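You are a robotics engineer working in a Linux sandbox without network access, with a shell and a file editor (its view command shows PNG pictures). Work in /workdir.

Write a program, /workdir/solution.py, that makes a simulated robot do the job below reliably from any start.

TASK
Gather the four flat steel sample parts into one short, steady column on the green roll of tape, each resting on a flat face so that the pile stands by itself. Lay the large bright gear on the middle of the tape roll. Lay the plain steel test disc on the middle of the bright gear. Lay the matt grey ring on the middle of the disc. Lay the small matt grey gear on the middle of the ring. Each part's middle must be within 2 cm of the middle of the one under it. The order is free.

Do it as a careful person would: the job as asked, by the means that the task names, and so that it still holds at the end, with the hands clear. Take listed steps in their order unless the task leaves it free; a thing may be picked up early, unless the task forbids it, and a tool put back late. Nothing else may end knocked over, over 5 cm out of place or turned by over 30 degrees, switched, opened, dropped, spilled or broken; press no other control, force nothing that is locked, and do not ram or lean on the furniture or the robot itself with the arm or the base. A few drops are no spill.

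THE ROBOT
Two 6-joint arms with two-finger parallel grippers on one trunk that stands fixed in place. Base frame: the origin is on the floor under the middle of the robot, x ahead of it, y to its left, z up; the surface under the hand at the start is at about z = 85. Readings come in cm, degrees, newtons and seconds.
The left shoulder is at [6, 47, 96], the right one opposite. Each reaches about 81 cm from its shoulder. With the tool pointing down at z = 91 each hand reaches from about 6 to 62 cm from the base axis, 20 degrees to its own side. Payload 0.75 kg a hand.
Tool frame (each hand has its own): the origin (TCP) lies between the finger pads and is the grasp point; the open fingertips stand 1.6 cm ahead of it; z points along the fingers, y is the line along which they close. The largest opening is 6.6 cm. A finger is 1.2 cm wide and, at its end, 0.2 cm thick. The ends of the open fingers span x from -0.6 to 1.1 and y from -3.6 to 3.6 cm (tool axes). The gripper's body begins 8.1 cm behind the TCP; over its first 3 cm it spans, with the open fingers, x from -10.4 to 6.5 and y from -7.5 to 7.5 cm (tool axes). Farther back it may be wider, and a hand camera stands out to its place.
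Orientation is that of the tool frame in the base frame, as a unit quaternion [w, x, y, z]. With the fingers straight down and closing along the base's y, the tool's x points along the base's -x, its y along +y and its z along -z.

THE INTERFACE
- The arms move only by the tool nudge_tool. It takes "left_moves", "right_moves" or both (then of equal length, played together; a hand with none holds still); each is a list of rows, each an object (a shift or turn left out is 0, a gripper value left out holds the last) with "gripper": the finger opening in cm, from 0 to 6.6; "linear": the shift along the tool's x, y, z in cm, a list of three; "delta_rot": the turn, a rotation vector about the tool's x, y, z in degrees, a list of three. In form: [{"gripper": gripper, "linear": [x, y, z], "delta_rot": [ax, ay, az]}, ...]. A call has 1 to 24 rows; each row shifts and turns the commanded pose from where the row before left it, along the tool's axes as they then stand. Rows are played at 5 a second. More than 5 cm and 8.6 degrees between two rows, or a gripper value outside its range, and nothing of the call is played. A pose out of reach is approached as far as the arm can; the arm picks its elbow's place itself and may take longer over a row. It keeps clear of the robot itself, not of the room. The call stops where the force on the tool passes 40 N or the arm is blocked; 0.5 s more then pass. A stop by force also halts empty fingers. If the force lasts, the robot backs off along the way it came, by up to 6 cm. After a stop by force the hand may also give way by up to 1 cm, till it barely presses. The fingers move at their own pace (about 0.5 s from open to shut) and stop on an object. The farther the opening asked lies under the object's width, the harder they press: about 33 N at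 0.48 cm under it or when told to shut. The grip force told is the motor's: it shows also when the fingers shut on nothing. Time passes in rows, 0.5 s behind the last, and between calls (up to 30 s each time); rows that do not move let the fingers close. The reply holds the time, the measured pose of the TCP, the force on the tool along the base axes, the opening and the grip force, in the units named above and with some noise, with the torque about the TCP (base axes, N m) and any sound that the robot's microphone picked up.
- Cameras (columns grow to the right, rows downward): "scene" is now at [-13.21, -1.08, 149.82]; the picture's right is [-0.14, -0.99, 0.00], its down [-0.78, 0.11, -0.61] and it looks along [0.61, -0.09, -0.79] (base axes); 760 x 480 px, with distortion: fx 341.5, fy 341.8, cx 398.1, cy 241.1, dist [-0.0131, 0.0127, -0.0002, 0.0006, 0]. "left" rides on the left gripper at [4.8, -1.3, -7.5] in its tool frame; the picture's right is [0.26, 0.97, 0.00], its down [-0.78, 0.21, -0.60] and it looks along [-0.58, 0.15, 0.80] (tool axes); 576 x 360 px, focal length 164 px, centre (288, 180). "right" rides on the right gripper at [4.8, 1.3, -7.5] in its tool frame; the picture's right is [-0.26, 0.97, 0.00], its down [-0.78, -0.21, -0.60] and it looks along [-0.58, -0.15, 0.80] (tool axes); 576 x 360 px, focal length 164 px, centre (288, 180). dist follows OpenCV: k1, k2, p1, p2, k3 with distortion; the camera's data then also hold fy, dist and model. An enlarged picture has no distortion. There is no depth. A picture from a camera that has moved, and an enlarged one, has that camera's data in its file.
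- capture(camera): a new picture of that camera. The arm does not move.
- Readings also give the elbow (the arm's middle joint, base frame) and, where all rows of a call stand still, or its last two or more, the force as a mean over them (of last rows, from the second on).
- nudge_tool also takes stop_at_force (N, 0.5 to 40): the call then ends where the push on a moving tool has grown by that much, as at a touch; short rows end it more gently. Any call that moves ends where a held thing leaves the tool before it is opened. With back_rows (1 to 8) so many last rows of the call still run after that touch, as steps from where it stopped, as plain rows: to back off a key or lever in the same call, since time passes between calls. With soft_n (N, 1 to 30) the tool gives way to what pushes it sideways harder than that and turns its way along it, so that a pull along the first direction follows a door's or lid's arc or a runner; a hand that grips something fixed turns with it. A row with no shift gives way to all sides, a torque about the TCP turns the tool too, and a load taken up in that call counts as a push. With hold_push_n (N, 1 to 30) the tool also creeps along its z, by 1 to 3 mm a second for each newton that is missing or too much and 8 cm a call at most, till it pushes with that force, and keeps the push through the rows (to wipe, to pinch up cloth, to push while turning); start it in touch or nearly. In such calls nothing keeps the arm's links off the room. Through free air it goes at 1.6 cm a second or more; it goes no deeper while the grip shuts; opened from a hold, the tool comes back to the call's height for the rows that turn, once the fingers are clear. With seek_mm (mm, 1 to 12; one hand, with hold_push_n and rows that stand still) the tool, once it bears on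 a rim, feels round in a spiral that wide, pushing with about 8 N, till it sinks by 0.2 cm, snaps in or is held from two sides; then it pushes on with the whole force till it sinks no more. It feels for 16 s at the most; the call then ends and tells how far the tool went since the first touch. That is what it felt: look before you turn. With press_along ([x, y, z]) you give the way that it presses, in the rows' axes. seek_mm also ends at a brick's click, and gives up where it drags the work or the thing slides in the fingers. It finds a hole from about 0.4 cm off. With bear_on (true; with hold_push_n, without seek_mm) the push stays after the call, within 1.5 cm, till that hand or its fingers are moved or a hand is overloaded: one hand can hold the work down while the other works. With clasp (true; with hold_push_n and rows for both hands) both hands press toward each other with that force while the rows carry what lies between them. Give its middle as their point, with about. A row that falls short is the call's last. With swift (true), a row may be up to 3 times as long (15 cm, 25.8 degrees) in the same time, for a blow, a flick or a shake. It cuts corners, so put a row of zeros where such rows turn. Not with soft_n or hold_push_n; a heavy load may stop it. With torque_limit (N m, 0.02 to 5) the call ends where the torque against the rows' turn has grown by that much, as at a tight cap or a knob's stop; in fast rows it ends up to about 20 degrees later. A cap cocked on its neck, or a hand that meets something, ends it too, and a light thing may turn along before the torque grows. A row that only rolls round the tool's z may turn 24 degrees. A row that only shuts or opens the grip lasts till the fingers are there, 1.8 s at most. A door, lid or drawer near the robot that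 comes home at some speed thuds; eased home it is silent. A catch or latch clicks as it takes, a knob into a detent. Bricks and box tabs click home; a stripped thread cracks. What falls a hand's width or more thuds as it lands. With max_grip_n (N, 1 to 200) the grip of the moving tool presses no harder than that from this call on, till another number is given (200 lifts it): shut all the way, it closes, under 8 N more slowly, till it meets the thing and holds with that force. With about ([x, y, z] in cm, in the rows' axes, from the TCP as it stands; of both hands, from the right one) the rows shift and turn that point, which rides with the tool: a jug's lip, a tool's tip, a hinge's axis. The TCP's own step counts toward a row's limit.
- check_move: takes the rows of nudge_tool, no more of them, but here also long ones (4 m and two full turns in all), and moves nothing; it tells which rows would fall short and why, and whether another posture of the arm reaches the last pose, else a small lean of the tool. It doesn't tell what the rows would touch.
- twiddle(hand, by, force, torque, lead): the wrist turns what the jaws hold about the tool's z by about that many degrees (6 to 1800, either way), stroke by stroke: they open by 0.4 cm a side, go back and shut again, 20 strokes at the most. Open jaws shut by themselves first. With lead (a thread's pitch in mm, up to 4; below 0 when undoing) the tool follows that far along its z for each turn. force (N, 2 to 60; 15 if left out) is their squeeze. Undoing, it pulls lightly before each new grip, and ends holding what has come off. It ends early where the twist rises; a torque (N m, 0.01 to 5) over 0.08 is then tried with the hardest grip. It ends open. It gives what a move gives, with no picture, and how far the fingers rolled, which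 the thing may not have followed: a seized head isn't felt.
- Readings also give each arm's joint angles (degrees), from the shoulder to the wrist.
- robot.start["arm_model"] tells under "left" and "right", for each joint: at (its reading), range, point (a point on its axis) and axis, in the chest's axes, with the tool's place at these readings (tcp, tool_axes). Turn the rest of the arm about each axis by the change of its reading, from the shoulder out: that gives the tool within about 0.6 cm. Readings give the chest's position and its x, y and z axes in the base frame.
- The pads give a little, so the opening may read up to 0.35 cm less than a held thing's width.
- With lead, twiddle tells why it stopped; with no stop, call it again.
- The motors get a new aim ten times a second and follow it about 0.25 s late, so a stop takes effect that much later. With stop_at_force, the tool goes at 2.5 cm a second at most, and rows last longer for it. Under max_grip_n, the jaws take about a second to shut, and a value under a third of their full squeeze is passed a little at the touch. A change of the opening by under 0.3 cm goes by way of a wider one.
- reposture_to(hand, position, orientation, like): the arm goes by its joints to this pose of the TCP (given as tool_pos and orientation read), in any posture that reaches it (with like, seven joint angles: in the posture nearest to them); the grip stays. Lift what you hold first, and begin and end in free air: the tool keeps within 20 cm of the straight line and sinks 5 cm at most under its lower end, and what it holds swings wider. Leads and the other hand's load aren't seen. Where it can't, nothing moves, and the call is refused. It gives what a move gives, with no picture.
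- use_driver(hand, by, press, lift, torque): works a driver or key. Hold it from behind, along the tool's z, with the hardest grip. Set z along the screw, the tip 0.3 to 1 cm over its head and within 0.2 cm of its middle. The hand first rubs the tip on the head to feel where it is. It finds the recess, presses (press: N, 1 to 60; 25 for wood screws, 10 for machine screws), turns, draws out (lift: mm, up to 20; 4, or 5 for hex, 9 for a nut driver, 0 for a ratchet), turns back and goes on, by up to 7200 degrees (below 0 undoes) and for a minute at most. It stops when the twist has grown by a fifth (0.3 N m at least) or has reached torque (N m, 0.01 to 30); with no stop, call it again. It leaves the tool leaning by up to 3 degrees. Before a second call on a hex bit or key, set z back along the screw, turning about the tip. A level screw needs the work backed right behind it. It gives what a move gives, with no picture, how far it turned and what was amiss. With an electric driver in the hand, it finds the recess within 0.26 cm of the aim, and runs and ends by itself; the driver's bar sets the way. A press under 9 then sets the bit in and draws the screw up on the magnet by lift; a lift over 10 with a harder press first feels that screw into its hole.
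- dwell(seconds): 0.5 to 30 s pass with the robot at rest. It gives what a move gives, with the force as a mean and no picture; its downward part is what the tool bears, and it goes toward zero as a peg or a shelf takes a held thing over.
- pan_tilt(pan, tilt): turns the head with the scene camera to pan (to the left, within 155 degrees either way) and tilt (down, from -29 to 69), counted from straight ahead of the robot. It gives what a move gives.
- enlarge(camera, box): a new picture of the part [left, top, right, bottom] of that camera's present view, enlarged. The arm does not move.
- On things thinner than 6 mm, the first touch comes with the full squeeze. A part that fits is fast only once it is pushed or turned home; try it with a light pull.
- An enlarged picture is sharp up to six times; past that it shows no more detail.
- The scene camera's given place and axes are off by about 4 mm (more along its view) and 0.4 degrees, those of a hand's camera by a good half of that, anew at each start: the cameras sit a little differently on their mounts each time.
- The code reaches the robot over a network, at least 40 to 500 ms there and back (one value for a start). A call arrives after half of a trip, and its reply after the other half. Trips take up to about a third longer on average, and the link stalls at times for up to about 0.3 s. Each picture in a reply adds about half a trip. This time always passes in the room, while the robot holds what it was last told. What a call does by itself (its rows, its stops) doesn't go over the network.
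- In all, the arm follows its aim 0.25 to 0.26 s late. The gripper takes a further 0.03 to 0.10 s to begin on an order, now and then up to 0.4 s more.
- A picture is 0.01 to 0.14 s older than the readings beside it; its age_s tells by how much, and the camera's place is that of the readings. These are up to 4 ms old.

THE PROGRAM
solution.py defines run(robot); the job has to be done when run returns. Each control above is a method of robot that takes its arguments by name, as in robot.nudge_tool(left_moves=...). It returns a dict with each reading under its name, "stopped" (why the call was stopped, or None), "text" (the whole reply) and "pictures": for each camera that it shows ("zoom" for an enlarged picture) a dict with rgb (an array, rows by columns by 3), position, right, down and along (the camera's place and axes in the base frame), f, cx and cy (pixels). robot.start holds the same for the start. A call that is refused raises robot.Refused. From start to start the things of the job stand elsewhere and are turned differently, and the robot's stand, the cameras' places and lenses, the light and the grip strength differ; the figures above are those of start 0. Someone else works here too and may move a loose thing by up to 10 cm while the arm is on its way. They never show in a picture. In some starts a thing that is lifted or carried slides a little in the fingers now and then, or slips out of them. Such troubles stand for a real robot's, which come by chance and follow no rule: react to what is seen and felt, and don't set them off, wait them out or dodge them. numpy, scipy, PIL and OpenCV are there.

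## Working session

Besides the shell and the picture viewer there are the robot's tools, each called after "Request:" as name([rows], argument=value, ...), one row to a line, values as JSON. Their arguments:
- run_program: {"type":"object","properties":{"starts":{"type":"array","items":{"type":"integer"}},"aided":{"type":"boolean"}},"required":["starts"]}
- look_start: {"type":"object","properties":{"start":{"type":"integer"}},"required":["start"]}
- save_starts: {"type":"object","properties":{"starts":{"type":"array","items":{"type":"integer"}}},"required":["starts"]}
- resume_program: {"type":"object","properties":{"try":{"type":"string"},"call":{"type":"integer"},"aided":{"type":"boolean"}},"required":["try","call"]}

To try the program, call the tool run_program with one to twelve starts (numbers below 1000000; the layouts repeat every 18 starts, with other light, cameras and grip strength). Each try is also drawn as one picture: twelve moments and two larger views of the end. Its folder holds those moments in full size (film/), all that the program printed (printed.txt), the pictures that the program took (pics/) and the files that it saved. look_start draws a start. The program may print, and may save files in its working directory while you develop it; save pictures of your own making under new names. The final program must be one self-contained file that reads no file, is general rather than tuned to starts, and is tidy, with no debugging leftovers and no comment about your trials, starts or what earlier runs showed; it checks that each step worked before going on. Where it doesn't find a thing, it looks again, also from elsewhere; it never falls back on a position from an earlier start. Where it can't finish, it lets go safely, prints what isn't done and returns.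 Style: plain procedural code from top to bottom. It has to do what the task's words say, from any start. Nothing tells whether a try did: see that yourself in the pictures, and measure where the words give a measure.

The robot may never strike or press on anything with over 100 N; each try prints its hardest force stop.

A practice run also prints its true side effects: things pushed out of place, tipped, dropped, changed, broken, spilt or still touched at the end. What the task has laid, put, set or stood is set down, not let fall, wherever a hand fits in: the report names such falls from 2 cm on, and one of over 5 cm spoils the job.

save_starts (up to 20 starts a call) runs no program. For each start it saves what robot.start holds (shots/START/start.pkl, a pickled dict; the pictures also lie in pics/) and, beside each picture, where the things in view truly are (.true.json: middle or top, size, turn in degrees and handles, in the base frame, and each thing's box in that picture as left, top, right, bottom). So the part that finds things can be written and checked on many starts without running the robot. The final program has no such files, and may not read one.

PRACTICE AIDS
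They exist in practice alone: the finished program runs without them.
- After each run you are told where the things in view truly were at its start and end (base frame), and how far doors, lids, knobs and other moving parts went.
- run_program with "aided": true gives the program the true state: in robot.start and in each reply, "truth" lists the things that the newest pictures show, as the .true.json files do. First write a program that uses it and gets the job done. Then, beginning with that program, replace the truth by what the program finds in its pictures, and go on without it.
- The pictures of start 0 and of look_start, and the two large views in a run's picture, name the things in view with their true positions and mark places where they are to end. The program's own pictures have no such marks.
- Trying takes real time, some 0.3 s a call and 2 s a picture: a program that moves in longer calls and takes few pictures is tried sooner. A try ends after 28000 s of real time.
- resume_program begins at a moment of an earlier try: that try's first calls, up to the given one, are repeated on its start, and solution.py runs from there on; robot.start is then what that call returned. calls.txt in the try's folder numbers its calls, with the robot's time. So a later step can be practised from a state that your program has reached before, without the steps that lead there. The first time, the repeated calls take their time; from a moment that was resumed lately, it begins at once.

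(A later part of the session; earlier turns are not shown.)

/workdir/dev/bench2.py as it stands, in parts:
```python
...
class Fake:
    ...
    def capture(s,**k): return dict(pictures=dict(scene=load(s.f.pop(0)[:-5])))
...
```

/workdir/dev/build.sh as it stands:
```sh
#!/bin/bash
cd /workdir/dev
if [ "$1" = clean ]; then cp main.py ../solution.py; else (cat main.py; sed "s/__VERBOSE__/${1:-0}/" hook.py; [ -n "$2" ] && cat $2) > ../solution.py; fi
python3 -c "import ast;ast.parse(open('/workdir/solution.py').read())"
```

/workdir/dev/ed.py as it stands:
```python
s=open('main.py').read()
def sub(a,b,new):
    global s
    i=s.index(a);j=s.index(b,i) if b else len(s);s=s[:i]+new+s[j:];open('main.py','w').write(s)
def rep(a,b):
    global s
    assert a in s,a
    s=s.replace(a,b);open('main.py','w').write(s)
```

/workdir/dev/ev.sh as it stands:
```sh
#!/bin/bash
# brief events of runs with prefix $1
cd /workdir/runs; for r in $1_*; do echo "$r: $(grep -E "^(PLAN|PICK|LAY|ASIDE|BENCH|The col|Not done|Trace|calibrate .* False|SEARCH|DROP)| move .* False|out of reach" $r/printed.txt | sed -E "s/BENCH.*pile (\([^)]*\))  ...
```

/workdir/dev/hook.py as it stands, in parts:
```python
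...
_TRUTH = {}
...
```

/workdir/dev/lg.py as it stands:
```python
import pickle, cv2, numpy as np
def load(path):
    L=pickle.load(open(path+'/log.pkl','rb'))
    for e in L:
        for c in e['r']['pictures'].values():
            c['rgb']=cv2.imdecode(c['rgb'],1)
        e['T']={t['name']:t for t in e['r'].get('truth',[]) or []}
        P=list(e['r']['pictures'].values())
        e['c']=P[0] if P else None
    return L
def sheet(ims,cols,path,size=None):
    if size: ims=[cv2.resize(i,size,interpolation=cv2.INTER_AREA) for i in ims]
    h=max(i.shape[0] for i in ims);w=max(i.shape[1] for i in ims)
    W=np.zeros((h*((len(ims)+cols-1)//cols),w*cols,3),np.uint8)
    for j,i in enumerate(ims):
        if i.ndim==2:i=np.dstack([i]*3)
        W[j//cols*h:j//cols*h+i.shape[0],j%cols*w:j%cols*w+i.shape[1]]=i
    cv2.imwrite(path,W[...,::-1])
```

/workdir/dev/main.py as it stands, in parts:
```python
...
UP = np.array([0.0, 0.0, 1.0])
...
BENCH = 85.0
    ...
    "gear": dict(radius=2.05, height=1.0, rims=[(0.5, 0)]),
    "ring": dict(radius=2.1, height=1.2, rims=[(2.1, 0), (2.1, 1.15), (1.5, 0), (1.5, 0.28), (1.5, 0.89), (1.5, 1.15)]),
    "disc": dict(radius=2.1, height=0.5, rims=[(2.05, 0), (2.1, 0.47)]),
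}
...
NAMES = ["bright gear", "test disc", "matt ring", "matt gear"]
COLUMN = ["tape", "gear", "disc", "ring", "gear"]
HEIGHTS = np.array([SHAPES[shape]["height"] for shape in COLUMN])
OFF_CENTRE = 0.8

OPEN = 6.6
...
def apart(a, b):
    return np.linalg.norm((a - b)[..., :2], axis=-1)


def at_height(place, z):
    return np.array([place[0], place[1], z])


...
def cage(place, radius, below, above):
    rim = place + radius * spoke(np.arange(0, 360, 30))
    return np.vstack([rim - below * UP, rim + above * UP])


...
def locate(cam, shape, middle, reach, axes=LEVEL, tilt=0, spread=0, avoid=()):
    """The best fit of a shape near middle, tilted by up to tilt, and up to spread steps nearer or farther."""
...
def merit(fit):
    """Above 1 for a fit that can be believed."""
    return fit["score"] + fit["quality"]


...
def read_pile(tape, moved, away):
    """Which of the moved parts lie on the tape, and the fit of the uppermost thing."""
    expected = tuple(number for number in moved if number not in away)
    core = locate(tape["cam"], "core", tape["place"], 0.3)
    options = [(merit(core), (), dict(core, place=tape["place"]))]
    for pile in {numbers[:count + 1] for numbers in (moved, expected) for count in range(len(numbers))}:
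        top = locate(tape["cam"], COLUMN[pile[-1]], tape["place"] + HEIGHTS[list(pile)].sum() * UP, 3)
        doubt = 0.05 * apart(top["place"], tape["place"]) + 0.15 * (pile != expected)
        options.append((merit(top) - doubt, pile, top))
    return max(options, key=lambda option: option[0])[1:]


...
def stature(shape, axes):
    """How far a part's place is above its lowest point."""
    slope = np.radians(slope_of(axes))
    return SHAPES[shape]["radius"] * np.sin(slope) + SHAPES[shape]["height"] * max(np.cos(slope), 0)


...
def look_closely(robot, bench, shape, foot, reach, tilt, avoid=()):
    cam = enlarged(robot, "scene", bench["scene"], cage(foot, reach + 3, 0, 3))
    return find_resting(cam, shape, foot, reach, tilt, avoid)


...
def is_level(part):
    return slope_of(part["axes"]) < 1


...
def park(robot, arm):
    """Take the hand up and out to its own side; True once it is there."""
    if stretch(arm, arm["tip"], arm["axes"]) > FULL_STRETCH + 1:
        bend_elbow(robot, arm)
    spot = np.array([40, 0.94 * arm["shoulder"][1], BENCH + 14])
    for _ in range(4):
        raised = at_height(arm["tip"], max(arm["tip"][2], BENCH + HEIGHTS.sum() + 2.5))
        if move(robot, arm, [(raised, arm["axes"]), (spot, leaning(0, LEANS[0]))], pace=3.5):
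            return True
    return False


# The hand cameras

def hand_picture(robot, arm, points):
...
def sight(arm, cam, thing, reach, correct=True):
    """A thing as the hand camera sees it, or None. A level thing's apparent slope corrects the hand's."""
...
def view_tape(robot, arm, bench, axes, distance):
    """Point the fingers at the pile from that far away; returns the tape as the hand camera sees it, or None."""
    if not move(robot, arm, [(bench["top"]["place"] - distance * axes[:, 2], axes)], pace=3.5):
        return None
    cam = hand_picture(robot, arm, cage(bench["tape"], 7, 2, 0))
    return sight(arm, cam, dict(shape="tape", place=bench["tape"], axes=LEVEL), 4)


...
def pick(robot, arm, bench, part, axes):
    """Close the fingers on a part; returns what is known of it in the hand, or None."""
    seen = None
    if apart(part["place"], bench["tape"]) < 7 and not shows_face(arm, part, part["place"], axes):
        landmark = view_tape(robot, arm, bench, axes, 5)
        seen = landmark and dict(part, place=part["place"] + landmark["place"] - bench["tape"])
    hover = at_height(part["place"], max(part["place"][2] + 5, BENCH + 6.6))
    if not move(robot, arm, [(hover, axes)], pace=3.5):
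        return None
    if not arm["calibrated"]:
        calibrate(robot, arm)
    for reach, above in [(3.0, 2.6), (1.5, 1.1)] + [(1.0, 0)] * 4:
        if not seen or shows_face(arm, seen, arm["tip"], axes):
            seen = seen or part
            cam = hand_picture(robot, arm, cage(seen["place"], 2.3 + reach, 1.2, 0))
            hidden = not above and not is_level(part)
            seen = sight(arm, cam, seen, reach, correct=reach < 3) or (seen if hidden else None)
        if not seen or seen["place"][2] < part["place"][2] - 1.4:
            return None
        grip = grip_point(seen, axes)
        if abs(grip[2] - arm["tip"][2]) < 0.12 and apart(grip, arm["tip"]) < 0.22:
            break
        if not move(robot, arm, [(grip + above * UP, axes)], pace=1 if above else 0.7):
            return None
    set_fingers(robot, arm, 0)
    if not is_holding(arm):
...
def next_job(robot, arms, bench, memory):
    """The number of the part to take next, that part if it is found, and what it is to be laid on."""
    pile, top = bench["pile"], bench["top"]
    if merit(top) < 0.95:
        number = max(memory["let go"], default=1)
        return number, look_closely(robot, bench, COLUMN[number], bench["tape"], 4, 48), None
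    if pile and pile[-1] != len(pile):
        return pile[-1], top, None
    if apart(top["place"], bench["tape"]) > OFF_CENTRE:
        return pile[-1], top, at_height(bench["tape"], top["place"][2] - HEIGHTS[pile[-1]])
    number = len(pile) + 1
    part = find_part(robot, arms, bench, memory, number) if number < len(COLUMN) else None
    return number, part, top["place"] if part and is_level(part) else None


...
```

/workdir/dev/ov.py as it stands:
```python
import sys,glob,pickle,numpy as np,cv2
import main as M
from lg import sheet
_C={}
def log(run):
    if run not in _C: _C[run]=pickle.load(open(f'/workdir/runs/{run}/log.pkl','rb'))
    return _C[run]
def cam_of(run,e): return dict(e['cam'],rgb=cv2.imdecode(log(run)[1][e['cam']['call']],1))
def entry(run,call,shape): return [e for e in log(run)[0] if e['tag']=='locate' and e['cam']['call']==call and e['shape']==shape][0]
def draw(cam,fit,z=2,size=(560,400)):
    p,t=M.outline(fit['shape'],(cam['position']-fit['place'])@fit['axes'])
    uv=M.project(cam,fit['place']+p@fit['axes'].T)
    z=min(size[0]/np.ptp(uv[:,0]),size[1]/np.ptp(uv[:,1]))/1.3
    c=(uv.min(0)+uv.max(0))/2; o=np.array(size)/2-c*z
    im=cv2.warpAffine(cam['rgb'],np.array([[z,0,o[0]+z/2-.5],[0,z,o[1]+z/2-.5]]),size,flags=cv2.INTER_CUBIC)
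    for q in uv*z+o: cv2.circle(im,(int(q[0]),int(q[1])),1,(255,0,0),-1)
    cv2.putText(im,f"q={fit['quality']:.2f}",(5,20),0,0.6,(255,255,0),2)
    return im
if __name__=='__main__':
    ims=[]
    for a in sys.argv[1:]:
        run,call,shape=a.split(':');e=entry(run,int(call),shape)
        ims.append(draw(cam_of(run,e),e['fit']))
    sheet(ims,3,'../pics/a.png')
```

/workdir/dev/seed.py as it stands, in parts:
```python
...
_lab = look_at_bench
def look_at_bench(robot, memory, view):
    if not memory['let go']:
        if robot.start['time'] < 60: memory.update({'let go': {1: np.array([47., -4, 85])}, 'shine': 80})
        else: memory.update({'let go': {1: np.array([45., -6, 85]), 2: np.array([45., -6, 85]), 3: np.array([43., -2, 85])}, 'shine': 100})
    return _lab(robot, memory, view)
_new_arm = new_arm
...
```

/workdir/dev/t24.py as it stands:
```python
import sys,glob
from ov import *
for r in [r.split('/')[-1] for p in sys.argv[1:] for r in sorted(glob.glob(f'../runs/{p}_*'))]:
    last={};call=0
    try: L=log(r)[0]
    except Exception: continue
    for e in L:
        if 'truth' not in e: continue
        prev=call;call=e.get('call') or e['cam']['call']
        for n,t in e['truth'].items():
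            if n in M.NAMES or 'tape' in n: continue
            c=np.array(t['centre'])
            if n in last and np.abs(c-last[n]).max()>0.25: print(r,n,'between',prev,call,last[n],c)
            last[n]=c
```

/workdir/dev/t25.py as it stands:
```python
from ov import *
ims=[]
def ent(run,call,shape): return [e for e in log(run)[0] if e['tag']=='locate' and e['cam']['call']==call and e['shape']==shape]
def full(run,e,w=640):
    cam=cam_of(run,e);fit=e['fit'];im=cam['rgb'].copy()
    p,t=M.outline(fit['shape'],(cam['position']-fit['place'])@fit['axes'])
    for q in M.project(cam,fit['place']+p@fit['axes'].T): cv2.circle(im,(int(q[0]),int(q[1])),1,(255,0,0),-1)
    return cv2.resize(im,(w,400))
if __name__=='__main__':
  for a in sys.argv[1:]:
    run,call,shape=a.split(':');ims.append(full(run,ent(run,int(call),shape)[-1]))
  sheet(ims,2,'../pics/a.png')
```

```bash
cd /workdir/dev; cat > e13.py <<'EOF'
from ed import *
sub('    seen = None\n    if apart(part["place"], bench["tape"]) < 7', '    hover = at_height(', '''    # The pile can hide a part beside it, and the fingers a tilted one; then the last sight of it holds.
    beside_pile = 3 < apart(part["place"], bench["tape"]) < 7
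    may_hide = beside_pile or not is_level(part)
    landmark = view_tape(robot, arm, bench, axes, 5) if beside_pile else None
    seen = landmark and dict(part, place=part["place"] + landmark["place"] - bench["tape"])
''')
sub('            seen = seen or part\n','        if not seen or seen["place"][2]','''            cam = hand_picture(robot, arm, cage((seen or part)["place"], 2.3 + reach, 1.2, 0))
            seen = sight(arm, cam, seen or part, reach, correct=reach < 3) or (seen if may_hide else None)
''')
EOF
python3 e13.py; grep -E "^(BENCH|      TRUE|PICK|LAY|DROP|PLAN)" ../runs/030_start64/printed.txt | sed -n 6,11p | cut -c1-210; echo; grep -E "^(BENCH|      TRUE|PICK|LAY|DROP|PLAN)" ../runs/030_start40/printed.txt | sed -n '/DROP on rim gear 4.5/,$p' | head -22 | cut -c1-210
```

```text
BENCH #29 tape [45.24 -0.26 86.9 ] pile () m=1.21 top [0. 0. 0.] edge 25.5 [(4, [42.5, 10.0], 0.77, 62), (3, [33.7, 27.5], 0.82), (2, [30.4, -12.3], 0.9)] 
      TRUE it[45.0, -1.0, 85.9]/0 bg[43.2, -2.8, 87.4]/0 td[30.4, -12.9, 85.2]/0 mr[33.7, 26.5, 85.6]/0 mg[42.3, 9.2, 85.5]/0
PLAN gear ('right', 'swing', 40, 'lean', 28, 'room', -0.02)
PICK (array([-0.13, -0.  , -0.54]), 1.0)
LAY True
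BENCH #61 tape [45.19 -0.27 86.9 ] pile (1,) m=1.42 top [0.07 0.01 1.  ] edge 25.5 [(4, [42.5, 10.0], 0.77, 62), (3, [33.7, 27.5], 0.83), (2, [30.4, -12.3], 0.9)] 

DROP on rim gear 4.5 10
BENCH #307 tape [44.11 -0.82 86.9 ] pile (1, 2, 3) m=1.30 top [-1.25 -0.59  2.7 ] edge 25.5 [] 
      TRUE it[44.5, -0.9, 85.9]/0 bg[42.3, -0.5, 87.4]/180 td[43.9, -0.7, 88.1]/0 mr[43.4, -1.5, 89.0]/0 mg[49.4, 0.1, 85.5]/0
PLAN ring ('right', 'swing', -30, 'lean', 28, 'room', 2.4)
PICK (array([-0.25, -0.  , -0.55]), 0.22)
LAY True
BENCH #332 tape [44.12 -0.83 86.9 ] pile (1,) m=1.17 top [-2.29  0.41  1.  ] edge 25.5 [] 
      TRUE it[44.5, -0.9, 85.9]/0 bg[42.3, -0.5, 87.4]/180 td[44.5, -0.9, 88.0]/37 mr[45.7, -1.4, 88.4]/29 mg[49.4, 0.1, 85.5]/0
PLAN gear ('left', 'swing', 40, 'lean', 30, 'room', 1.21)
PICK (array([-0.47, -0.  , -0.8 ]), -0.41)
LAY True
BENCH #366 tape [44.4  -0.78 86.9 ] pile (1,) m=1.49 top [1.16 0.52 1.  ] edge 25.5 [] 
      TRUE it[44.8, -0.9, 85.9]/0 bg[45.6, -0.4, 87.9]/180 td[47.2, -0.7, 87.1]/180 mr[50.2, -3.3, 86.1]/16 mg[49.6, 0.2, 85.5]/0
PLAN gear ('right', 'swing', 30, 'lean', 32, 'room', 0.58)
PICK (array([-0.17,  0.  , -0.36]), 0.35)
LAY False
BENCH #416 tape [44.4  -0.78 86.9 ] pile (2,) m=1.41 top [2.23 0.07 0.5 ] edge 25.5 [(1, [35.4, -17.1], 0.81, 99)] 
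      TRUE it[44.8, -0.9, 85.9]/0 bg[35.9, -17.2, 86.1]/178 td[47.2, -0.8, 87.1]/180 mr[50.2, -3.4, 86.1]/16 mg[49.6, 0.2, 85.5]/0
PLAN disc ('right', 'swing', -30, 'lean', 32, 'room', 0.48)
PICK (array([-0.39,  0.  , -0.34]), 0.25)
BENCH #441 tape [43.68 -1.8  86.9 ] pile () m=1.46 top [0. 0. 0.] edge 25.5 [(1, [35.4, -17.1], 0.81, 99), (2, [44.3, -21.9], 0.95)] 
      TRUE it[44.8, -0.9, 85.9]/0 bg[35.9, -17.2, 86.1]/178 td[47.2, -0.8, 87.1]/180 mr[50.2, -3.4, 86.1]/16 mg[49.6, 0.2, 85.5]/0
```

```bash
cd /workdir/dev; python3 - <<'EOF'
from ov import *
np.set_printoptions(precision=2,suppress=True,linewidth=200)
r='030_start64'
for e in log(r)[0]:
    if e['tag']=='locate' and e['cam']['call']==29: print(e['shape'],e['middle'],e['reach'],e['fit']['place'],round(e['fit']['score'],2),round(e['fit']['quality'],2))
EOF
python3 t25.py 030_start64:29:gear 030_start40:307:ring
```

```text
tape [45.23 -0.26 86.9 ] 1 [45.24 -0.26 86.9 ] 0.62 0.55
core [45.24 -0.26 86.9 ] 0.3 [45.28 -0.27 86.9 ] 0.61 0.61
gear [45.24 -0.26 87.9 ] 3 [43.42 -2.09 87.9 ] 0.72 0.61
```

View /workdir/pics/a.png

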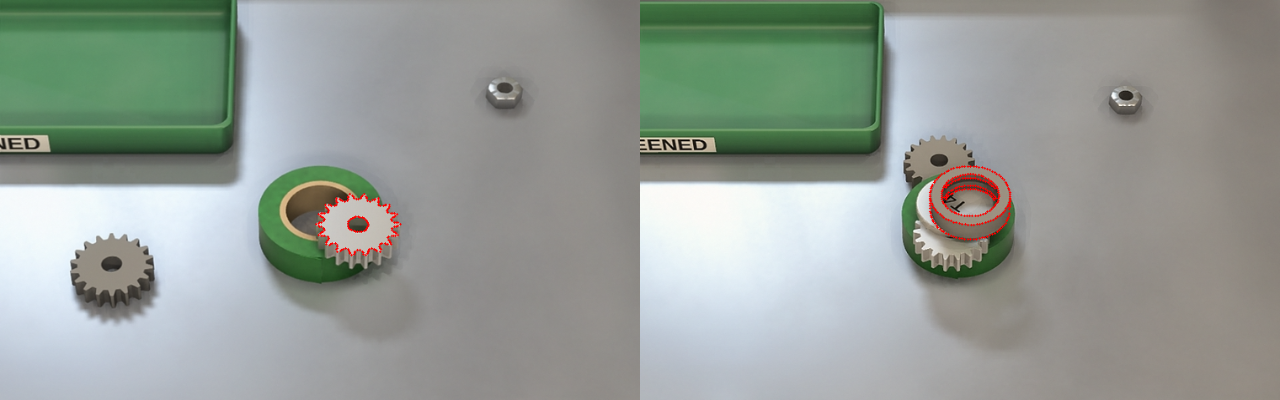

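```bash
cd /workdir/dev; cat > e14.py <<'EOF'
from ed import *
sub('    options = [(merit(core), ()','def look_at_bench(','''    tops = {(): dict(core, place=tape["place"])}
    for pile in {numbers[:count + 1] for numbers in (moved, expected) for count in range(len(numbers))}:
        tops[pile] = locate(tape["cam"], COLUMN[pile[-1]], tape["place"] + HEIGHTS[list(pile)].sum() * UP, 3)
    doubts = {pile: 0.05 * apart(top["place"], tape["place"]) + 0.15 * (pile != expected) for pile, top in tops.items()}
    return max(tops.items(), key=lambda item: merit(item[1]) - doubts[item[0]])


''')
EOF
python3 e14.py; python3 - <<'EOF'
s=open('seed.py').read()
i=s.index("        if robot.start['time'] < 60");j=s.index("    return _lab(")
s=s[:i]+"""        robot.capture(camera='scene')
        T = {k + 1: np.array(_TRUTH[n]['centre']) for k, n in enumerate(NAMES) if n in _TRUTH}
        memory.update({'let go': {k: at_height(c, 85) for k, c in T.items() if apart(c, np.array(_TRUTH['insulating tape']['centre'])) < 7}, 'shine': 85})
"""+s[j:]
open('seed.py','w').write(s)
EOF
./build.sh 0 seed.py; for s in 40 62 64 68; do grep -E "^BENCH|^PICK" ../runs/030_start$s/printed.txt | grep -B1 "PICK None" | grep BENCH | cut -c1-12 | tr '\n' ' '; echo; done
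```

```text
BENCH #10 ta BENCH #554 t BENCH #568 t BENCH #585 t BENCH #602 t BENCH #616 t BENCH #633 t BENCH #650 t BENCH #664 t BENCH #681 t BENCH #698 t BENCH #712 t 
BENCH #222 t BENCH #236 t BENCH #255 t BENCH #274 t BENCH #288 t BENCH #307 t BENCH #326 t BENCH #340 t BENCH #359 t BENCH #378 t BENCH #392 t 
BENCH #61 ta BENCH #102 t BENCH #115 t BENCH #128 t BENCH #141 t BENCH #154 t BENCH #167 t BENCH #180 t BENCH #193 t BENCH #206 t BENCH #219 t 
BENCH #51 ta BENCH #66 ta BENCH #83 ta BENCH #100 t BENCH #117 t BENCH #134 t BENCH #151 t BENCH #168 t BENCH #185 t BENCH #202 t 
```

Request:
resume_program(try="030_start68", call=45, aided=true)

```text
start 68: the program ran to its end; ended at 283 s after 129 calls; force stops 0; side effects: none; picture: runs/031_start68/film.png
truly, at the start (base frame, cm): bright gear middle [42.7, -10.2, 85.5], turned 38.0 degrees; insulating tape middle [45.0, -1.0, 85.9], turned -90.0 degrees; test disc middle [27.5, -15.8, 85.2], turned 163.0 degrees; matt ring middle [44.3, 16.9, 85.6], turned 162.0 degrees; matt gear middle [42.0, 6.6, 85.5], turned 58.0 degrees; nut middle [55.0, -11.0, 85.4], turned -90.0 degrees; finished parts tray middle [56.3, 16.0, 86.1], turned -90.0 degrees; test disc tray middle [58.5, -36.0, 85.9], turned -90.0 degrees
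truly, at the end (base frame, cm): bright gear middle [45.0, -0.8, 87.4], turned 5.0 degrees; insulating tape middle [44.7, -0.9, 85.9], turned -89.0 degrees; test disc middle [45.0, -0.7, 88.1], turned 156.0 degrees; matt ring middle [44.8, -0.9, 89.0], turned 151.0 degrees; matt gear middle [45.0, -1.0, 90.1], turned 61.0 degrees; raw parts tray middle [56.5, 45.0, 86.1], turned -90.0 degrees; test disc tray middle [58.5, -36.0, 85.9], turned -90.0 degrees; reject tray middle [58.0, -60.0, 86.5], turned -90.0 degrees; nail brush middle [55.0, 67.0, 86.7], turned -10.0 degrees; finished parts tray middle [56.3, 16.0, 86.1], turned -90.0 degrees; rubber stamp middle [58.0, -75.0, 88.9], turned -82.0 degrees; zero count button middle [78.4, -43.5, 92.5], slid to -0.0 (shut 0.0, open 0.4); nut middle [55.0, -11.0, 85.4], turned -90.0 degrees; cell lamp switch middle [78.2, -50.5, 92.7], turned to 90.0 degrees (shut 0.0, open 90.0); stop button middle [78.4, -36.5, 92.5], slid to -0.0 (shut 0.0, open 0.4); reset button middle [78.4, -57.5, 92.5], slid to -0.0 (shut 0.0, open 0.4)
truly, parts that move: zero count button slides from 0 (shut) to 4 (open) mm: -0 at the start, -0 to -0 on the way, -0 at the end; stop button slides from 0 (shut) to 4 (open) mm: -0 at the start, -0 to -0 on the way, -0 at the end; reset button slides from 0 (shut) to 4 (open) mm: -0 at the start, -0 to -0 on the way, -0 at the end; start button slides from 0 (shut) to 4 (open) mm: -0 at the start, -0 to -0 on the way, -0 at the end; amplitude dial turns from 0 (shut) to 90 (open) degrees: 90 at the start, 90 to 90 on the way, 90 at the end; top tool cabinet drawer slides from 0 (shut) to 375 (open) mm: 0 at the start, 0 to 0 on the way, 0 at the end; main switch turns from 0 (shut) to 90 (open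) degrees: 90 at the start, 90 to 90 on the way, 90 at the end; cell lamp switch turns from 0 (shut) to 90 (open) degrees: 90 at the start, 90 to 90 on the way, 90 at the end
                                                                                                                                                                                                                                                                                                                                                                                                                                                                                                                                                                                                                                                                                                                                                                                                                                                                                                                                                                                                                                                                                                                                                                                                                                                                                                                                                                                                                                                                                                                                                                                                                                                                                                                                                                                                                                                                                                                                                                                                                                                                                                                                                                                                                                                                                                                 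                                                                                                                                                                                                                                                                                 .
```

Request:
resume_program(try="030_start64", call=96, aided=true)

```text
start 64: the program ran to its end; ended at 305 s after 98 calls; force stops 0; side effects: none; picture: runs/032_start64/film.png
truly, at the start (base frame, cm): bright gear middle [42.5, -8.8, 85.5], turned -140.0 degrees; insulating tape middle [45.0, -1.0, 85.9], turned -90.0 degrees; test disc middle [30.4, -12.9, 85.2], turned 107.0 degrees; matt ring middle [33.7, 26.5, 85.6], turned 109.0 degrees; matt gear middle [42.3, 9.2, 85.5], turned -42.0 degrees; finished parts tray middle [56.3, 16.0, 86.1], turned -90.0 degrees; nut middle [55.0, -11.0, 85.4], turned -90.0 degrees; raw parts tray middle [56.5, 45.0, 86.1], turned -90.0 degrees
truly, at the end (base frame, cm): bright gear middle [44.9, -0.9, 87.4], turned -176.0 degrees; insulating tape middle [44.9, -1.0, 85.9], turned -91.0 degrees; test disc middle [45.0, -0.9, 88.1], turned 92.0 degrees; matt ring middle [44.9, -1.1, 89.0], turned 94.0 degrees; matt gear middle [45.0, -1.1, 90.1], turned -48.0 degrees; raw parts tray middle [56.5, 45.0, 86.1], turned -90.0 degrees; test disc tray middle [58.5, -36.0, 85.9], turned -90.0 degrees; reject tray middle [58.0, -60.0, 86.5], turned -90.0 degrees; nail brush middle [55.0, 67.0, 86.7], turned -10.0 degrees; finished parts tray middle [56.3, 16.0, 86.1], turned -90.0 degrees; rubber stamp middle [58.0, -75.0, 88.9], turned -82.0 degrees; zero count button middle [78.4, -43.5, 92.5], slid to -0.0 (shut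 0.0, open 0.4); cell lamp switch middle [78.2, -50.5, 92.7], turned to 90.0 degrees (shut 0.0, open 90.0); nut middle [55.0, -11.0, 85.4], turned -90.0 degrees; stop button middle [78.4, -36.5, 92.5], slid to -0.0 (shut 0.0, open 0.4); reset button middle [78.4, -57.5, 92.5], slid to -0.0 (shut 0.0, open 0.4)
truly, parts that move: pressure knob turns from 0 (shut) to 320 (open) degrees: 240 at the start, 240 to 240 on the way, 240 at the end; zero count button slides from 0 (shut) to 4 (open) mm: -0 at the start, -0 to -0 on the way, -0 at the end; cell lamp switch turns from 0 (shut) to 90 (open) degrees: 90 at the start, 90 to 90 on the way, 90 at the end; stop button slides from 0 (shut) to 4 (open) mm: -0 at the start, -0 to -0 on the way, -0 at the end; start button slides from 0 (shut) to 4 (open) mm: -0 at the start, -0 to -0 on the way, -0 at the end; main switch turns from 0 (shut) to 90 (open) degrees: 90 at the start, 90 to 90 on the way, 90 at the end; reset button slides from 0 (shut) to 4 (open) mm: -0 at the start, -0 to -0 on the way, -0 at the end; top tool cabinet drawer slides from 0 (shut) to 375 (open) mm: 0 at the start, 0 to 0 on the way, 0 at the end
                                                                                                                                                                                                                                                                                                                                                                                                                                                                                                                                                                                                                                                                                                                                                                                                                                                                                                                                                                                                                                                                                                                                                                                                                                                    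                                                                                                                                                                                                                                                                                                                                                                                                                                                                                                                                                                                                                                                                                                                                                                                                                                                                                                                                                                                                                                                                                                                                                                                                                                                                                                                                              .
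```

Request:
resume_program(try="030_start62", call=216, aided=true)

```text
start 62: the program ran to its end; ended at 497 s after 95 calls; force stops 0; side effects: none; picture: runs/033_start62/film.png
truly, at the start (base frame, cm): bright gear middle [36.8, -30.2, 85.5], turned 179.0 degrees; insulating tape middle [45.0, -1.0, 85.9], turned -90.0 degrees; test disc middle [34.7, -2.7, 85.2], turned 3.0 degrees; matt ring middle [28.9, 6.0, 85.6], turned -93.0 degrees; matt gear middle [31.5, 16.1, 85.5], turned -179.0 degrees; nut middle [55.0, -11.0, 85.4], turned -90.0 degrees; finished parts tray middle [56.3, 16.0, 86.1], turned -90.0 degrees; test disc tray middle [58.5, -36.0, 85.9], turned -90.0 degrees
truly, at the end (base frame, cm): bright gear middle [43.9, -0.4, 87.6], turned 158.0 degrees; insulating tape middle [44.7, -0.7, 85.9], turned -89.0 degrees; test disc middle [45.0, -1.2, 87.9], turned -53.0 degrees; matt ring middle [48.1, -1.7, 86.9], turned -122.0 degrees; matt gear middle [52.3, -4.8, 85.5], turned -132.0 degrees; raw parts tray middle [56.5, 45.0, 86.1], turned -90.0 degrees; test disc tray middle [58.5, -36.0, 85.9], turned -90.0 degrees; reject tray middle [58.0, -60.0, 86.5], turned -90.0 degrees; nail brush middle [55.0, 67.0, 86.7], turned -10.0 degrees; finished parts tray middle [56.3, 16.0, 86.1], turned -90.0 degrees; rubber stamp middle [58.0, -75.0, 88.9], turned -82.0 degrees; zero count button middle [78.3, -43.5, 92.5], slid to -0.0 (shut 0.0, open 0.4); nut middle [55.0, -11.0, 85.4], turned -90.0 degrees; cell lamp switch middle [78.2, -50.5, 92.7], turned to 90.0 degrees (shut 0.0, open 90.0); stop button middle [78.3, -36.5, 92.5], slid to -0.0 (shut 0.0, open 0.4); reset button middle [78.3, -57.5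, 92.5], slid to -0.0 (shut 0.0, open 0.4)
truly, parts that move: pressure knob turns from 0 (shut) to 320 (open) degrees: 240 at the start, 240 to 240 on the way, 240 at the end; zero count button slides from 0 (shut) to 4 (open) mm: -0 at the start, -0 to -0 on the way, -0 at the end; cell lamp switch turns from 0 (shut) to 90 (open) degrees: 90 at the start, 90 to 90 on the way, 90 at the end; stop button slides from 0 (shut) to 4 (open) mm: -0 at the start, -0 to -0 on the way, -0 at the end; start button slides from 0 (shut) to 4 (open) mm: -0 at the start, -0 to -0 on the way, -0 at the end; top tool cabinet drawer slides from 0 (shut) to 375 (open) mm: 0 at the start, 0 to 0 on the way, 0 at the end; main switch turns from 0 (shut) to 90 (open) degrees: 90 at the start, 90 to 90 on the way, 90 at the end; amplitude dial turns from 0 (shut) to 90 (open) degrees: 90 at the start, 90 to 90 on the way, 90 at the end
                                                                                                                                                                                                                                                                                                                                                                                                                                                                                                                                                                                                                                                                                                                                                                                                                                                                                                                                                                                                                                                                                                                                                                                                                                                                                                                                                                                                                                                                                                                          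                                                                                                                                                                                                                                                                                                                                                                                                                                                                                                                                                                                                                                                                                                                                                                                                                                                                                                                                                                                                                                                                        .
```

Request:
resume_program(try="030_start40", call=548, aided=true)

```text
start 40: the program ran to its end; ended at 1038 s after 47 calls; force stops 0; side effects: none; picture: runs/034_start40/film.png
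truly, at the start (base frame, cm): bright gear middle [28.8, -15.1, 85.5], turned 175.0 degrees; insulating tape middle [45.0, -1.0, 85.9], turned -90.0 degrees; test disc middle [28.7, 1.0, 85.2], turned 169.0 degrees; matt ring middle [43.4, 20.9, 85.6], turned 141.0 degrees; matt gear middle [37.5, 6.3, 85.5], turned 165.0 degrees; nut middle [55.0, -11.0, 85.4], turned -90.0 degrees; finished parts tray middle [56.3, 16.0, 86.1], turned -90.0 degrees; test disc tray middle [58.5, -36.0, 85.9], turned -90.0 degrees; raw parts tray middle [56.5, 45.0, 86.1], turned -90.0 degrees
truly, at the end (base frame, cm): bright gear middle [44.5, -2.2, 87.4], turned 58.0 degrees; insulating tape middle [44.6, -2.4, 85.9], turned -73.0 degrees; test disc middle [44.4, -2.2, 88.1], turned 131.0 degrees; matt ring middle [44.4, -2.2, 89.0], turned -155.0 degrees; matt gear middle [44.4, -2.3, 90.1], turned -154.0 degrees; raw parts tray middle [56.5, 45.0, 86.1], turned -90.0 degrees; test disc tray middle [58.5, -36.0, 85.9], turned -90.0 degrees; reject tray middle [58.0, -60.0, 86.5], turned -90.0 degrees; nail brush middle [55.0, 67.0, 86.7], turned -10.0 degrees; finished parts tray middle [56.3, 16.0, 86.1], turned -90.0 degrees; rubber stamp middle [58.0, -75.0, 88.9], turned -82.0 degrees; zero count button middle [78.4, -43.5, 92.5], slid to -0.0 (shut 0.0, open 0.4); cell lamp switch middle [78.2, -50.5, 92.7], turned to 90.0 degrees (shut 0.0, open 90.0); nut middle [55.0, -11.0, 85.4], turned -90.0 degrees; stop button middle [78.4, -36.5, 92.5], slid to -0.0 (shut 0.0, open 0.4); reset button middle [78.4, -57.5, 92.5], slid to -0.0 (shut 0.0, open 0.4)
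truly, parts that move: pressure knob turns from 0 (shut) to 320 (open) degrees: 240 at the start, 240 to 240 on the way, 240 at the end; zero count button slides from 0 (shut) to 4 (open) mm: -0 at the start, -0 to -0 on the way, -0 at the end; cell lamp switch turns from 0 (shut) to 90 (open) degrees: 90 at the start, 90 to 90 on the way, 90 at the end; stop button slides from 0 (shut) to 4 (open) mm: -0 at the start, -0 to -0 on the way, -0 at the end; reset button slides from 0 (shut) to 4 (open) mm: -0 at the start, -0 to -0 on the way, -0 at the end; start button slides from 0 (shut) to 4 (open) mm: -0 at the start, -0 to -0 on the way, -0 at the end; top tool cabinet drawer slides from 0 (shut) to 375 (open) mm: 0 at the start, 0 to 0 on the way, 0 at the end; main switch turns from 0 (shut) to 90 (open) degrees: 90 at the start, 90 to 90 on the way, 90 at the end
                                                                                                                                                                                                                                                                                                                                                                                                                                                                                                                                                                                                                                                                                                                                                                                                                                                                                                                                                                                                                                                                                                                                                                                                                                                                                                                                                                                                                                                                                                                                                                            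                                                                                                                                                                                                                                                                                                                                                                                                                                                                                                                                                                                                                                                                                                                                                                                                                                                                                                                                                                                                                      .
```

```bash
cd /workdir/dev; for P in 031 032 033 034; do ./ev.sh $P; python3 t24.py $P; done
```

```text
031_start68: STOP STOP | [] m=1.83 gear left swing 10 lean 42 room 0.18 pick laid | [1] m=1.60 disc right room 17.95 pick laid | [1 2] m=1.27 ring left swing 0 lean 30 room 1.19 pick laid | [1 2 3] m=1.55 gear left swing 0 lean 30 room 2.4 pick laid | [1 2 3 4] m=1.63 The column stands on the tape. 
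032_start64: STOP STOP | [1] m=1.42 SEARCH close 1 None disc left swing 0 lean 40 room 0.14 pick laid | [1 2] m=1.29 ring left room 13.62 pick laid | [1 2 3] m=1.44 gear left room 2.49 pick laid | [1 2 3 4] m=1.41 The column stands on the tape. 
033_start62: STOP STOP | [1 2] m=1.30 SEARCH close 5.6 [48.3 -3.2 86.2] 0 1.15 SEARCH close 9 [48.3 -3.2 86.2] 0 1.19 ring left swing 20 lean 40 room 0.24 pick laid | [1 2 3] m=1.36 gear left room 12.48 pick laid | [1 2] m=0.68 SEARCH close 4 None | [1 2] m=0.66 SEARCH close 4 None | [1 2] m=0.64 SEARCH close 4 None Not done; still to be laid on the column: matt ring matt gear 
034_start40: STOP STOP | [1 2 3] m=1.33 SEARCH close 5.6 [49.3 -1.1 86.0] 0 0.92 SEARCH close 9 [49.3 -1.1 86.0] 0 0.93 gear right swing -30 lean 32 room 0.23 pick laid | [1 2 3 4] m=1.44 The column stands on the tape. 
```

```bash
cd /workdir/dev; cat > e15.py <<'EOF'
from ed import *
sub('        number = max(memory["let go"], default=1)','    if pile and pile[-1] != len(pile)','''        for number in sorted(memory["let go"].keys() - bench["loose"].keys(), reverse=True):
            part = look_closely(robot, bench, COLUMN[number], bench["tape"], 4, 48)
            if part:
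                return number, part, None
        return 1, None, None
''')
rep('''seen["place"][2] < part["place"][2] - 1.4:''','''seen["place"][2] - stature(seen["shape"], seen["axes"]) < BENCH - 1.4:''')
EOF
python3 e15.py; ./build.sh 0 seed.py; grep -E "^(BENCH|LAY|      TRUE)" ../runs/033_start62/printed.txt | cut -c1-190 | sed -n 4,9p; grep -n nudge ../runs/033_start62/calls.txt | tail -2; python3 - <<'EOF'
import glob,os
from ov import *
from ov import _C
np.set_printoptions(precision=2,suppress=True,linewidth=200)
D=[]
for r in [r.split('/')[-1] for p in ('007','013','014','012') for r in sorted(glob.glob(f'../runs/{p}_*')) if os.path.exists(r+'/log.pkl')]:
    B=[e for e in log(r)[0] if e['tag']=='bench'];_C.clear();T=B[-1]['truth']
    if len(T)<5: continue
    c=np.array([T[n]['centre'] for n in ['insulating tape']+M.NAMES])
    if c[4,2]>90: D.append(np.r_[M.apart(c[1:],c[:-1]),M.apart(c[2:],c[1])])
print(len(D));print(np.percentile(D,[50,90,100],axis=0))
EOF
```

```text
BENCH #47 tape [43.79 -0.75 86.9 ] pile (1, 2, 3) m=1.36 top [-0.07 -0.12  2.7 ] edge 24.5 [(4, [30.8, 16.0], 0.64, 72)] 
      TRUE it[44.7, -0.7, 85.9]/0 bg[43.7, -0.2, 87.4]/0 td[44.4, -0.9, 88.1]/0 mr[44.7, -0.9, 89.0]/0 mg[31.5, 16.1, 85.5]/0
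LAY True
BENCH #78 tape [43.79 -0.75 86.9 ] pile (1, 2) m=0.68 top [ 0.83 -0.65  1.5 ] edge 24.5 [(4, [51.2, -4.8], 0.57, 60)] 
      TRUE it[44.7, -0.7, 85.9]/0 bg[43.9, -0.4, 87.6]/22 td[45.0, -1.2, 87.9]/22 mr[48.1, -1.7, 86.9]/50 mg[52.3, -4.8, 85.5]/0
BENCH #85 tape [43.96 -0.66 86.9 ] pile (1, 2) m=0.66 top [ 0.81 -0.65  1.5 ] edge 25.0 [(4, [51.4, -4.7], 0.57, 59)] 
289:289 470.1 s nudge_tool
290:290 474.8 s nudge_tool
25
[[0.14 0.14 0.22 0.2  0.14 0.22 0.22]
 [0.37 0.32 0.32 0.34 0.32 0.51 0.38]
 [0.45 0.36 0.51 0.4  0.36 0.58 0.5 ]]
```

```bash
cd /workdir/dev; cat > e16.py <<'EOF'
from ed import *
rep("OFF_CENTRE = 0.8\n","# The bright gear barely spans the tape's core, so it is allowed least.\nOFF_CENTRE = [0, 0.6, 0.8, 0.8, 0.9]\n")
rep("> OFF_CENTRE:","> OFF_CENTRE[len(pile)]:")
EOF
python3 e16.py; ./build.sh 0 seed.py
```

```text
(no output)
```

Request:
resume_program(try="033_start62", call=290, aided=true)

```text
start 62: the program ran to its end; ended at 724 s after 170 calls; force stops 0; side effects: none; picture: runs/035_start62/film.png
truly, at the start (base frame, cm): bright gear middle [36.8, -30.2, 85.5], turned 179.0 degrees; insulating tape middle [45.0, -1.0, 85.9], turned -90.0 degrees; test disc middle [34.7, -2.7, 85.2], turned 3.0 degrees; matt ring middle [28.9, 6.0, 85.6], turned -93.0 degrees; matt gear middle [31.5, 16.1, 85.5], turned -179.0 degrees; nut middle [55.0, -11.0, 85.4], turned -90.0 degrees; finished parts tray middle [56.3, 16.0, 86.1], turned -90.0 degrees; test disc tray middle [58.5, -36.0, 85.9], turned -90.0 degrees
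truly, at the end (base frame, cm): bright gear middle [44.9, -0.6, 87.4], turned 108.0 degrees; insulating tape middle [44.6, -0.6, 85.9], turned -90.0 degrees; test disc middle [44.7, -0.5, 88.1], turned -77.0 degrees; matt ring middle [44.7, -0.6, 89.0], turned -163.0 degrees; matt gear middle [44.5, -0.7, 90.1], turned -169.0 degrees; raw parts tray middle [56.5, 45.0, 86.1], turned -90.0 degrees; test disc tray middle [58.5, -36.0, 85.9], turned -90.0 degrees; reject tray middle [58.0, -60.0, 86.5], turned -90.0 degrees; nail brush middle [55.0, 67.0, 86.7], turned -10.0 degrees; finished parts tray middle [56.3, 16.0, 86.1], turned -90.0 degrees; rubber stamp middle [58.0, -75.0, 88.9], turned -82.0 degrees; nut middle [55.0, -11.0, 85.4], turned -90.0 degrees; zero count button middle [78.3, -43.5, 92.5], slid to -0.0 (shut 0.0, open 0.4); cell lamp switch middle [78.2, -50.5, 92.7], turned to 90.0 degrees (shut 0.0, open 90.0); stop button middle [78.3, -36.5, 92.5], slid to -0.0 (shut 0.0, open 0.4); start button middle [78.3, -29.5, 92.5], slid to -0.0 (shut 0.0, open 0.4)
truly, parts that move: zero count button slides from 0 (shut) to 4 (open) mm: -0 at the start, -0 to -0 on the way, -0 at the end; cell lamp switch turns from 0 (shut) to 90 (open) degrees: 90 at the start, 90 to 90 on the way, 90 at the end; stop button slides from 0 (shut) to 4 (open) mm: -0 at the start, -0 to -0 on the way, -0 at the end; reset button slides from 0 (shut) to 4 (open) mm: -0 at the start, -0 to -0 on the way, -0 at the end; start button slides from 0 (shut) to 4 (open) mm: -0 at the start, -0 to -0 on the way, -0 at the end; amplitude dial turns from 0 (shut) to 90 (open) degrees: 90 at the start, 90 to 90 on the way, 90 at the end; main switch turns from 0 (shut) to 90 (open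) degrees: 90 at the start, 90 to 90 on the way, 90 at the end; pressure knob turns from 0 (shut) to 320 (open) degrees: 240 at the start, 240 to 240 on the way, 240 at the end
                                                                                                                                                                                                                                                                                                                                                                                                                                                                                                                                                                                                                                                                                                                                                                                                                                                                                                                                                                                                                                                                                                                                                                                                                                                                                                                                                                                                                                                                                                                                                                                                                                                                                                                                                                                                                                                                                                                                                                                                                                                                                                                                                                                                                                                                                                               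                                                                                                                                                                                                                                                                                   .
```

```bash
cd /workdir/dev; ./ev.sh 035; python3 t24.py 035; grep TRUE ../runs/035_start62/printed.txt
```

```text
035_start62: STOP STOP | [1 2] m=0.67 SEARCH close 4 [45.7 -1.8 89.3] 50 1.16 ring left swing 30 lean 38 room 1.06 pick ASIDE [43.5 34.4 86.5] | [1 2] m=0.63 SEARCH close 4 [44.4 -1.3 88.1] 19 1.22 disc left swing 20 lean 30 room 0.47 pick ASIDE [39.8 16.8 85.6] | [1] m=1.52 gear left swing 40 lean 32 room 1.25 pick laid | [1] m=1.36 disc left room 4.67 pick laid | [1 2] m=1.17 ring left room 6.03 pick laid | [1 2 3] m=1.32 gear right swing 50 lean 42 room 1.01 pick laid | [1 2 3 4] m=1.47 The column stands on the tape. 
      TRUE it[44.7, -0.7, 85.9]/0 bg[43.9, -0.4, 87.6]/22 td[45.0, -1.2, 87.9]/22 mr[48.1, -1.7, 86.9]/50 mg[52.3, -4.8, 85.5]/0
      TRUE it[44.6, -0.7, 85.9]/0 bg[43.9, -0.4, 87.6]/19 td[45.3, -1.3, 87.8]/19 mr[43.2, 35.5, 85.6]/0 mg[52.3, -4.8, 85.5]/0
      TRUE it[44.6, -0.7, 85.9]/0 bg[43.7, -0.3, 87.4]/0 td[40.2, 17.5, 85.2]/0 mr[43.2, 35.5, 85.6]/0 mg[52.3, -4.8, 85.5]/0
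      TRUE it[44.6, -0.6, 85.9]/0 bg[44.9, -0.6, 87.4]/0 td[40.2, 17.5, 85.2]/0 mr[43.2, 35.5, 85.6]/0 mg[52.3, -4.8, 85.5]/0
      TRUE it[44.6, -0.6, 85.9]/0 bg[44.9, -0.6, 87.4]/0 td[44.7, -0.5, 88.1]/0 mr[43.2, 35.5, 85.6]/0 mg[52.3, -4.8, 85.5]/0
      TRUE it[44.6, -0.6, 85.9]/0 bg[44.9, -0.6, 87.4]/0 td[44.7, -0.5, 88.1]/0 mr[44.7, -0.6, 89.0]/0 mg[52.3, -4.8, 85.5]/0
      TRUE it[44.6, -0.6, 85.9]/0 bg[44.9, -0.6, 87.4]/0 td[44.7, -0.5, 88.1]/0 mr[44.7, -0.6, 89.0]/0 mg[44.5, -0.7, 90.1]/0
```

```bash
cd /workdir/dev; cat > e17.py <<'EOF'
from ed import *
rep('"""Take the hand up and out to its own side; True once it is there."""','"""Take the hand up and out to its own side."""')
rep('''pace=3.5):
            return True
    return False


# The hand cameras''','''pace=3.5):
            return


# The hand cameras''')
rep('''    "ring": dict(radius=2.1, height=1.2, rims=[(2.1, 0), (2.1, 1.15), (1.5, 0), (1.5, 0.28), (1.5, 0.89), (1.5, 1.15)]),''',
'''    "ring": dict(radius=2.1, height=1.2,
                 rims=[(2.1, 0), (2.1, 1.15), (1.5, 0), (1.5, 0.28), (1.5, 0.89), (1.5, 1.15)]),''')
EOF
python3 e17.py; awk 'length>120{print FILENAME": "FNR": "length}' main.py; python3 - <<'EOF'
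import ast,re
s=open('main.py').read();t=ast.parse(s)
names=[n.name for n in t.body if isinstance(n,ast.FunctionDef)]+[x.id for n in t.body if isinstance(n,ast.Assign) for x in ast.walk(n.targets[0]) if isinstance(x,ast.Name)]
print('unused',[n for n in names if len(re.findall(r'\b'+n+r'\b',s))<2])
for f in t.body:
    if isinstance(f,ast.FunctionDef):
        st={x.id for x in ast.walk(f) if isinstance(x,ast.Name) and isinstance(x.ctx,ast.Store)}|{a.arg for a in f.args.args}
        ld={x.id for x in ast.walk(f) if isinstance(x,ast.Name) and isinstance(x.ctx,ast.Load)}
        if st-ld-{'_'}: print(f.name,st-ld)
EOF
./build.sh clean; cp main.py main_v5.py; sed -n '/^def pick/,/^def held_place/p;/^def next_job/,$p' main.py; cat cyc.py
```

```text
unused []
def pick(robot, arm, bench, part, axes):
    """Close the fingers on a part; returns what is known of it in the hand, or None."""
    # The pile can hide a part beside it, and the fingers a tilted one; then the last sight of it holds.
    beside_pile = 3 < apart(part["place"], bench["tape"]) < 7
    may_hide = beside_pile or not is_level(part)
    landmark = view_tape(robot, arm, bench, axes, 5) if beside_pile else None
    seen = landmark and dict(part, place=part["place"] + landmark["place"] - bench["tape"])
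    hover = at_height(part["place"], max(part["place"][2] + 5, BENCH + 6.6))
    if not move(robot, arm, [(hover, axes)], pace=3.5):
        return None
    if not arm["calibrated"]:
        calibrate(robot, arm)
    for reach, above in [(3.0, 2.6), (1.5, 1.1)] + [(1.0, 0)] * 4:
        if not seen or shows_face(arm, seen, arm["tip"], axes):
            cam = hand_picture(robot, arm, cage((seen or part)["place"], 2.3 + reach, 1.2, 0))
            seen = sight(arm, cam, seen or part, reach, correct=reach < 3) or (seen if may_hide else None)
        if not seen or seen["place"][2] - stature(seen["shape"], seen["axes"]) < BENCH - 1.4:
            return None
        grip = grip_point(seen, axes)
        if abs(grip[2] - arm["tip"][2]) < 0.12 and apart(grip, arm["tip"]) < 0.22:
            break
        if not move(robot, arm, [(grip + above * UP, axes)], pace=1 if above else 0.7):
            return None
    set_fingers(robot, arm, 0)
    if not is_holding(arm):
        return None
    return dict(shape=part["shape"], offset=(seen["place"] - arm["tip"]) @ arm["axes"] * (1, 0, 1),
                axes=arm["axes"].T @ part["axes"], height_error=np.clip(seen["place"][2] - part["place"][2], -1, 1))


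def held_place(arm, held):
def next_job(robot, arms, bench, memory):
    """The number of the part to take next, that part if it is found, and what it is to be laid on."""
    pile, top = bench["pile"], bench["top"]
    if merit(top) < 0.95:
        for number in sorted(memory["let go"].keys() - bench["loose"].keys(), reverse=True):
            part = look_closely(robot, bench, COLUMN[number], bench["tape"], 4, 48)
            if part:
                return number, part, None
        return 1, None, None
    if pile and pile[-1] != len(pile):
        return pile[-1], top, None
    if apart(top["place"], bench["tape"]) > OFF_CENTRE[len(pile)]:
        return pile[-1], top, at_height(bench["tape"], top["place"][2] - HEIGHTS[pile[-1]])
    number = len(pile) + 1
    part = find_part(robot, arms, bench, memory, number) if number < len(COLUMN) else None
    return number, part, top["place"] if part and is_level(part) else None


def run(robot):
    arms = [new_arm(robot.start, hand) for hand in ("left", "right")]
    for arm in arms:
        park(robot, arm)
        calibrate(robot, arm)
    memory = {"let go": {}, "empty picks": 0}
    attempts = [0] * len(COLUMN)
    stacked, misses = 0, 0
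    while misses < len(VIEWS):
        bench = look_at_bench(robot, memory, VIEWS[misses])
        misses += 1
        if not bench:
            continue
        number, part, goal = next_job(robot, arms, bench, memory)
        stacked = sum(level == found < number for level, found in enumerate(bench["pile"], 1))
        if number == len(COLUMN) or attempts[number] == 12:
            break
        side = SIDES[attempts[number] % len(SIDES)]
        plan = part and goal is not None and plan_grasp(arms, bench, part, goal, side)
        if part and not plan:
            goal, plan = None, plan_grasp(arms, bench, part, part["place"], side)
        if not plan:
            continue
        misses = 0
        attempts[number] += 1
        arm, axes = plan
        held = pick(robot, arm, bench, part, axes)
        laid = held and goal is not None and lay(robot, arm, held, bench, goal)
        if held and not laid:
            set_aside(robot, arms, arm, held, bench)
        if held:
            memory["let go"][number] = at_height(arm["tip"], BENCH)
        memory["empty picks"] = 0 if held else memory["empty picks"] + 1
        set_fingers(robot, arm, OPEN)
        park(robot, arm)
    if stacked == len(NAMES):
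        print("The column stands on the tape.")
    else:
        print("Not done; still to be laid on the column:", ", ".join(NAMES[stacked:]))
import sys,glob
for d in sorted(glob.glob('/workdir/runs/%s_start*'%sys.argv[1])):
    calls=[l.split() for l in open(d+'/calls.txt')]
    s=''.join({'nudge_tool':'n','enlarge':'e','pan_tilt':'|','capture':'c','dwell':'D'}.get(c[3],'?') for c in calls)
    print(d.split('/')[-1], ' '.join(x.replace('ceeee','').lstrip('e') or '.' for x in s.split('|')[1:]))
```

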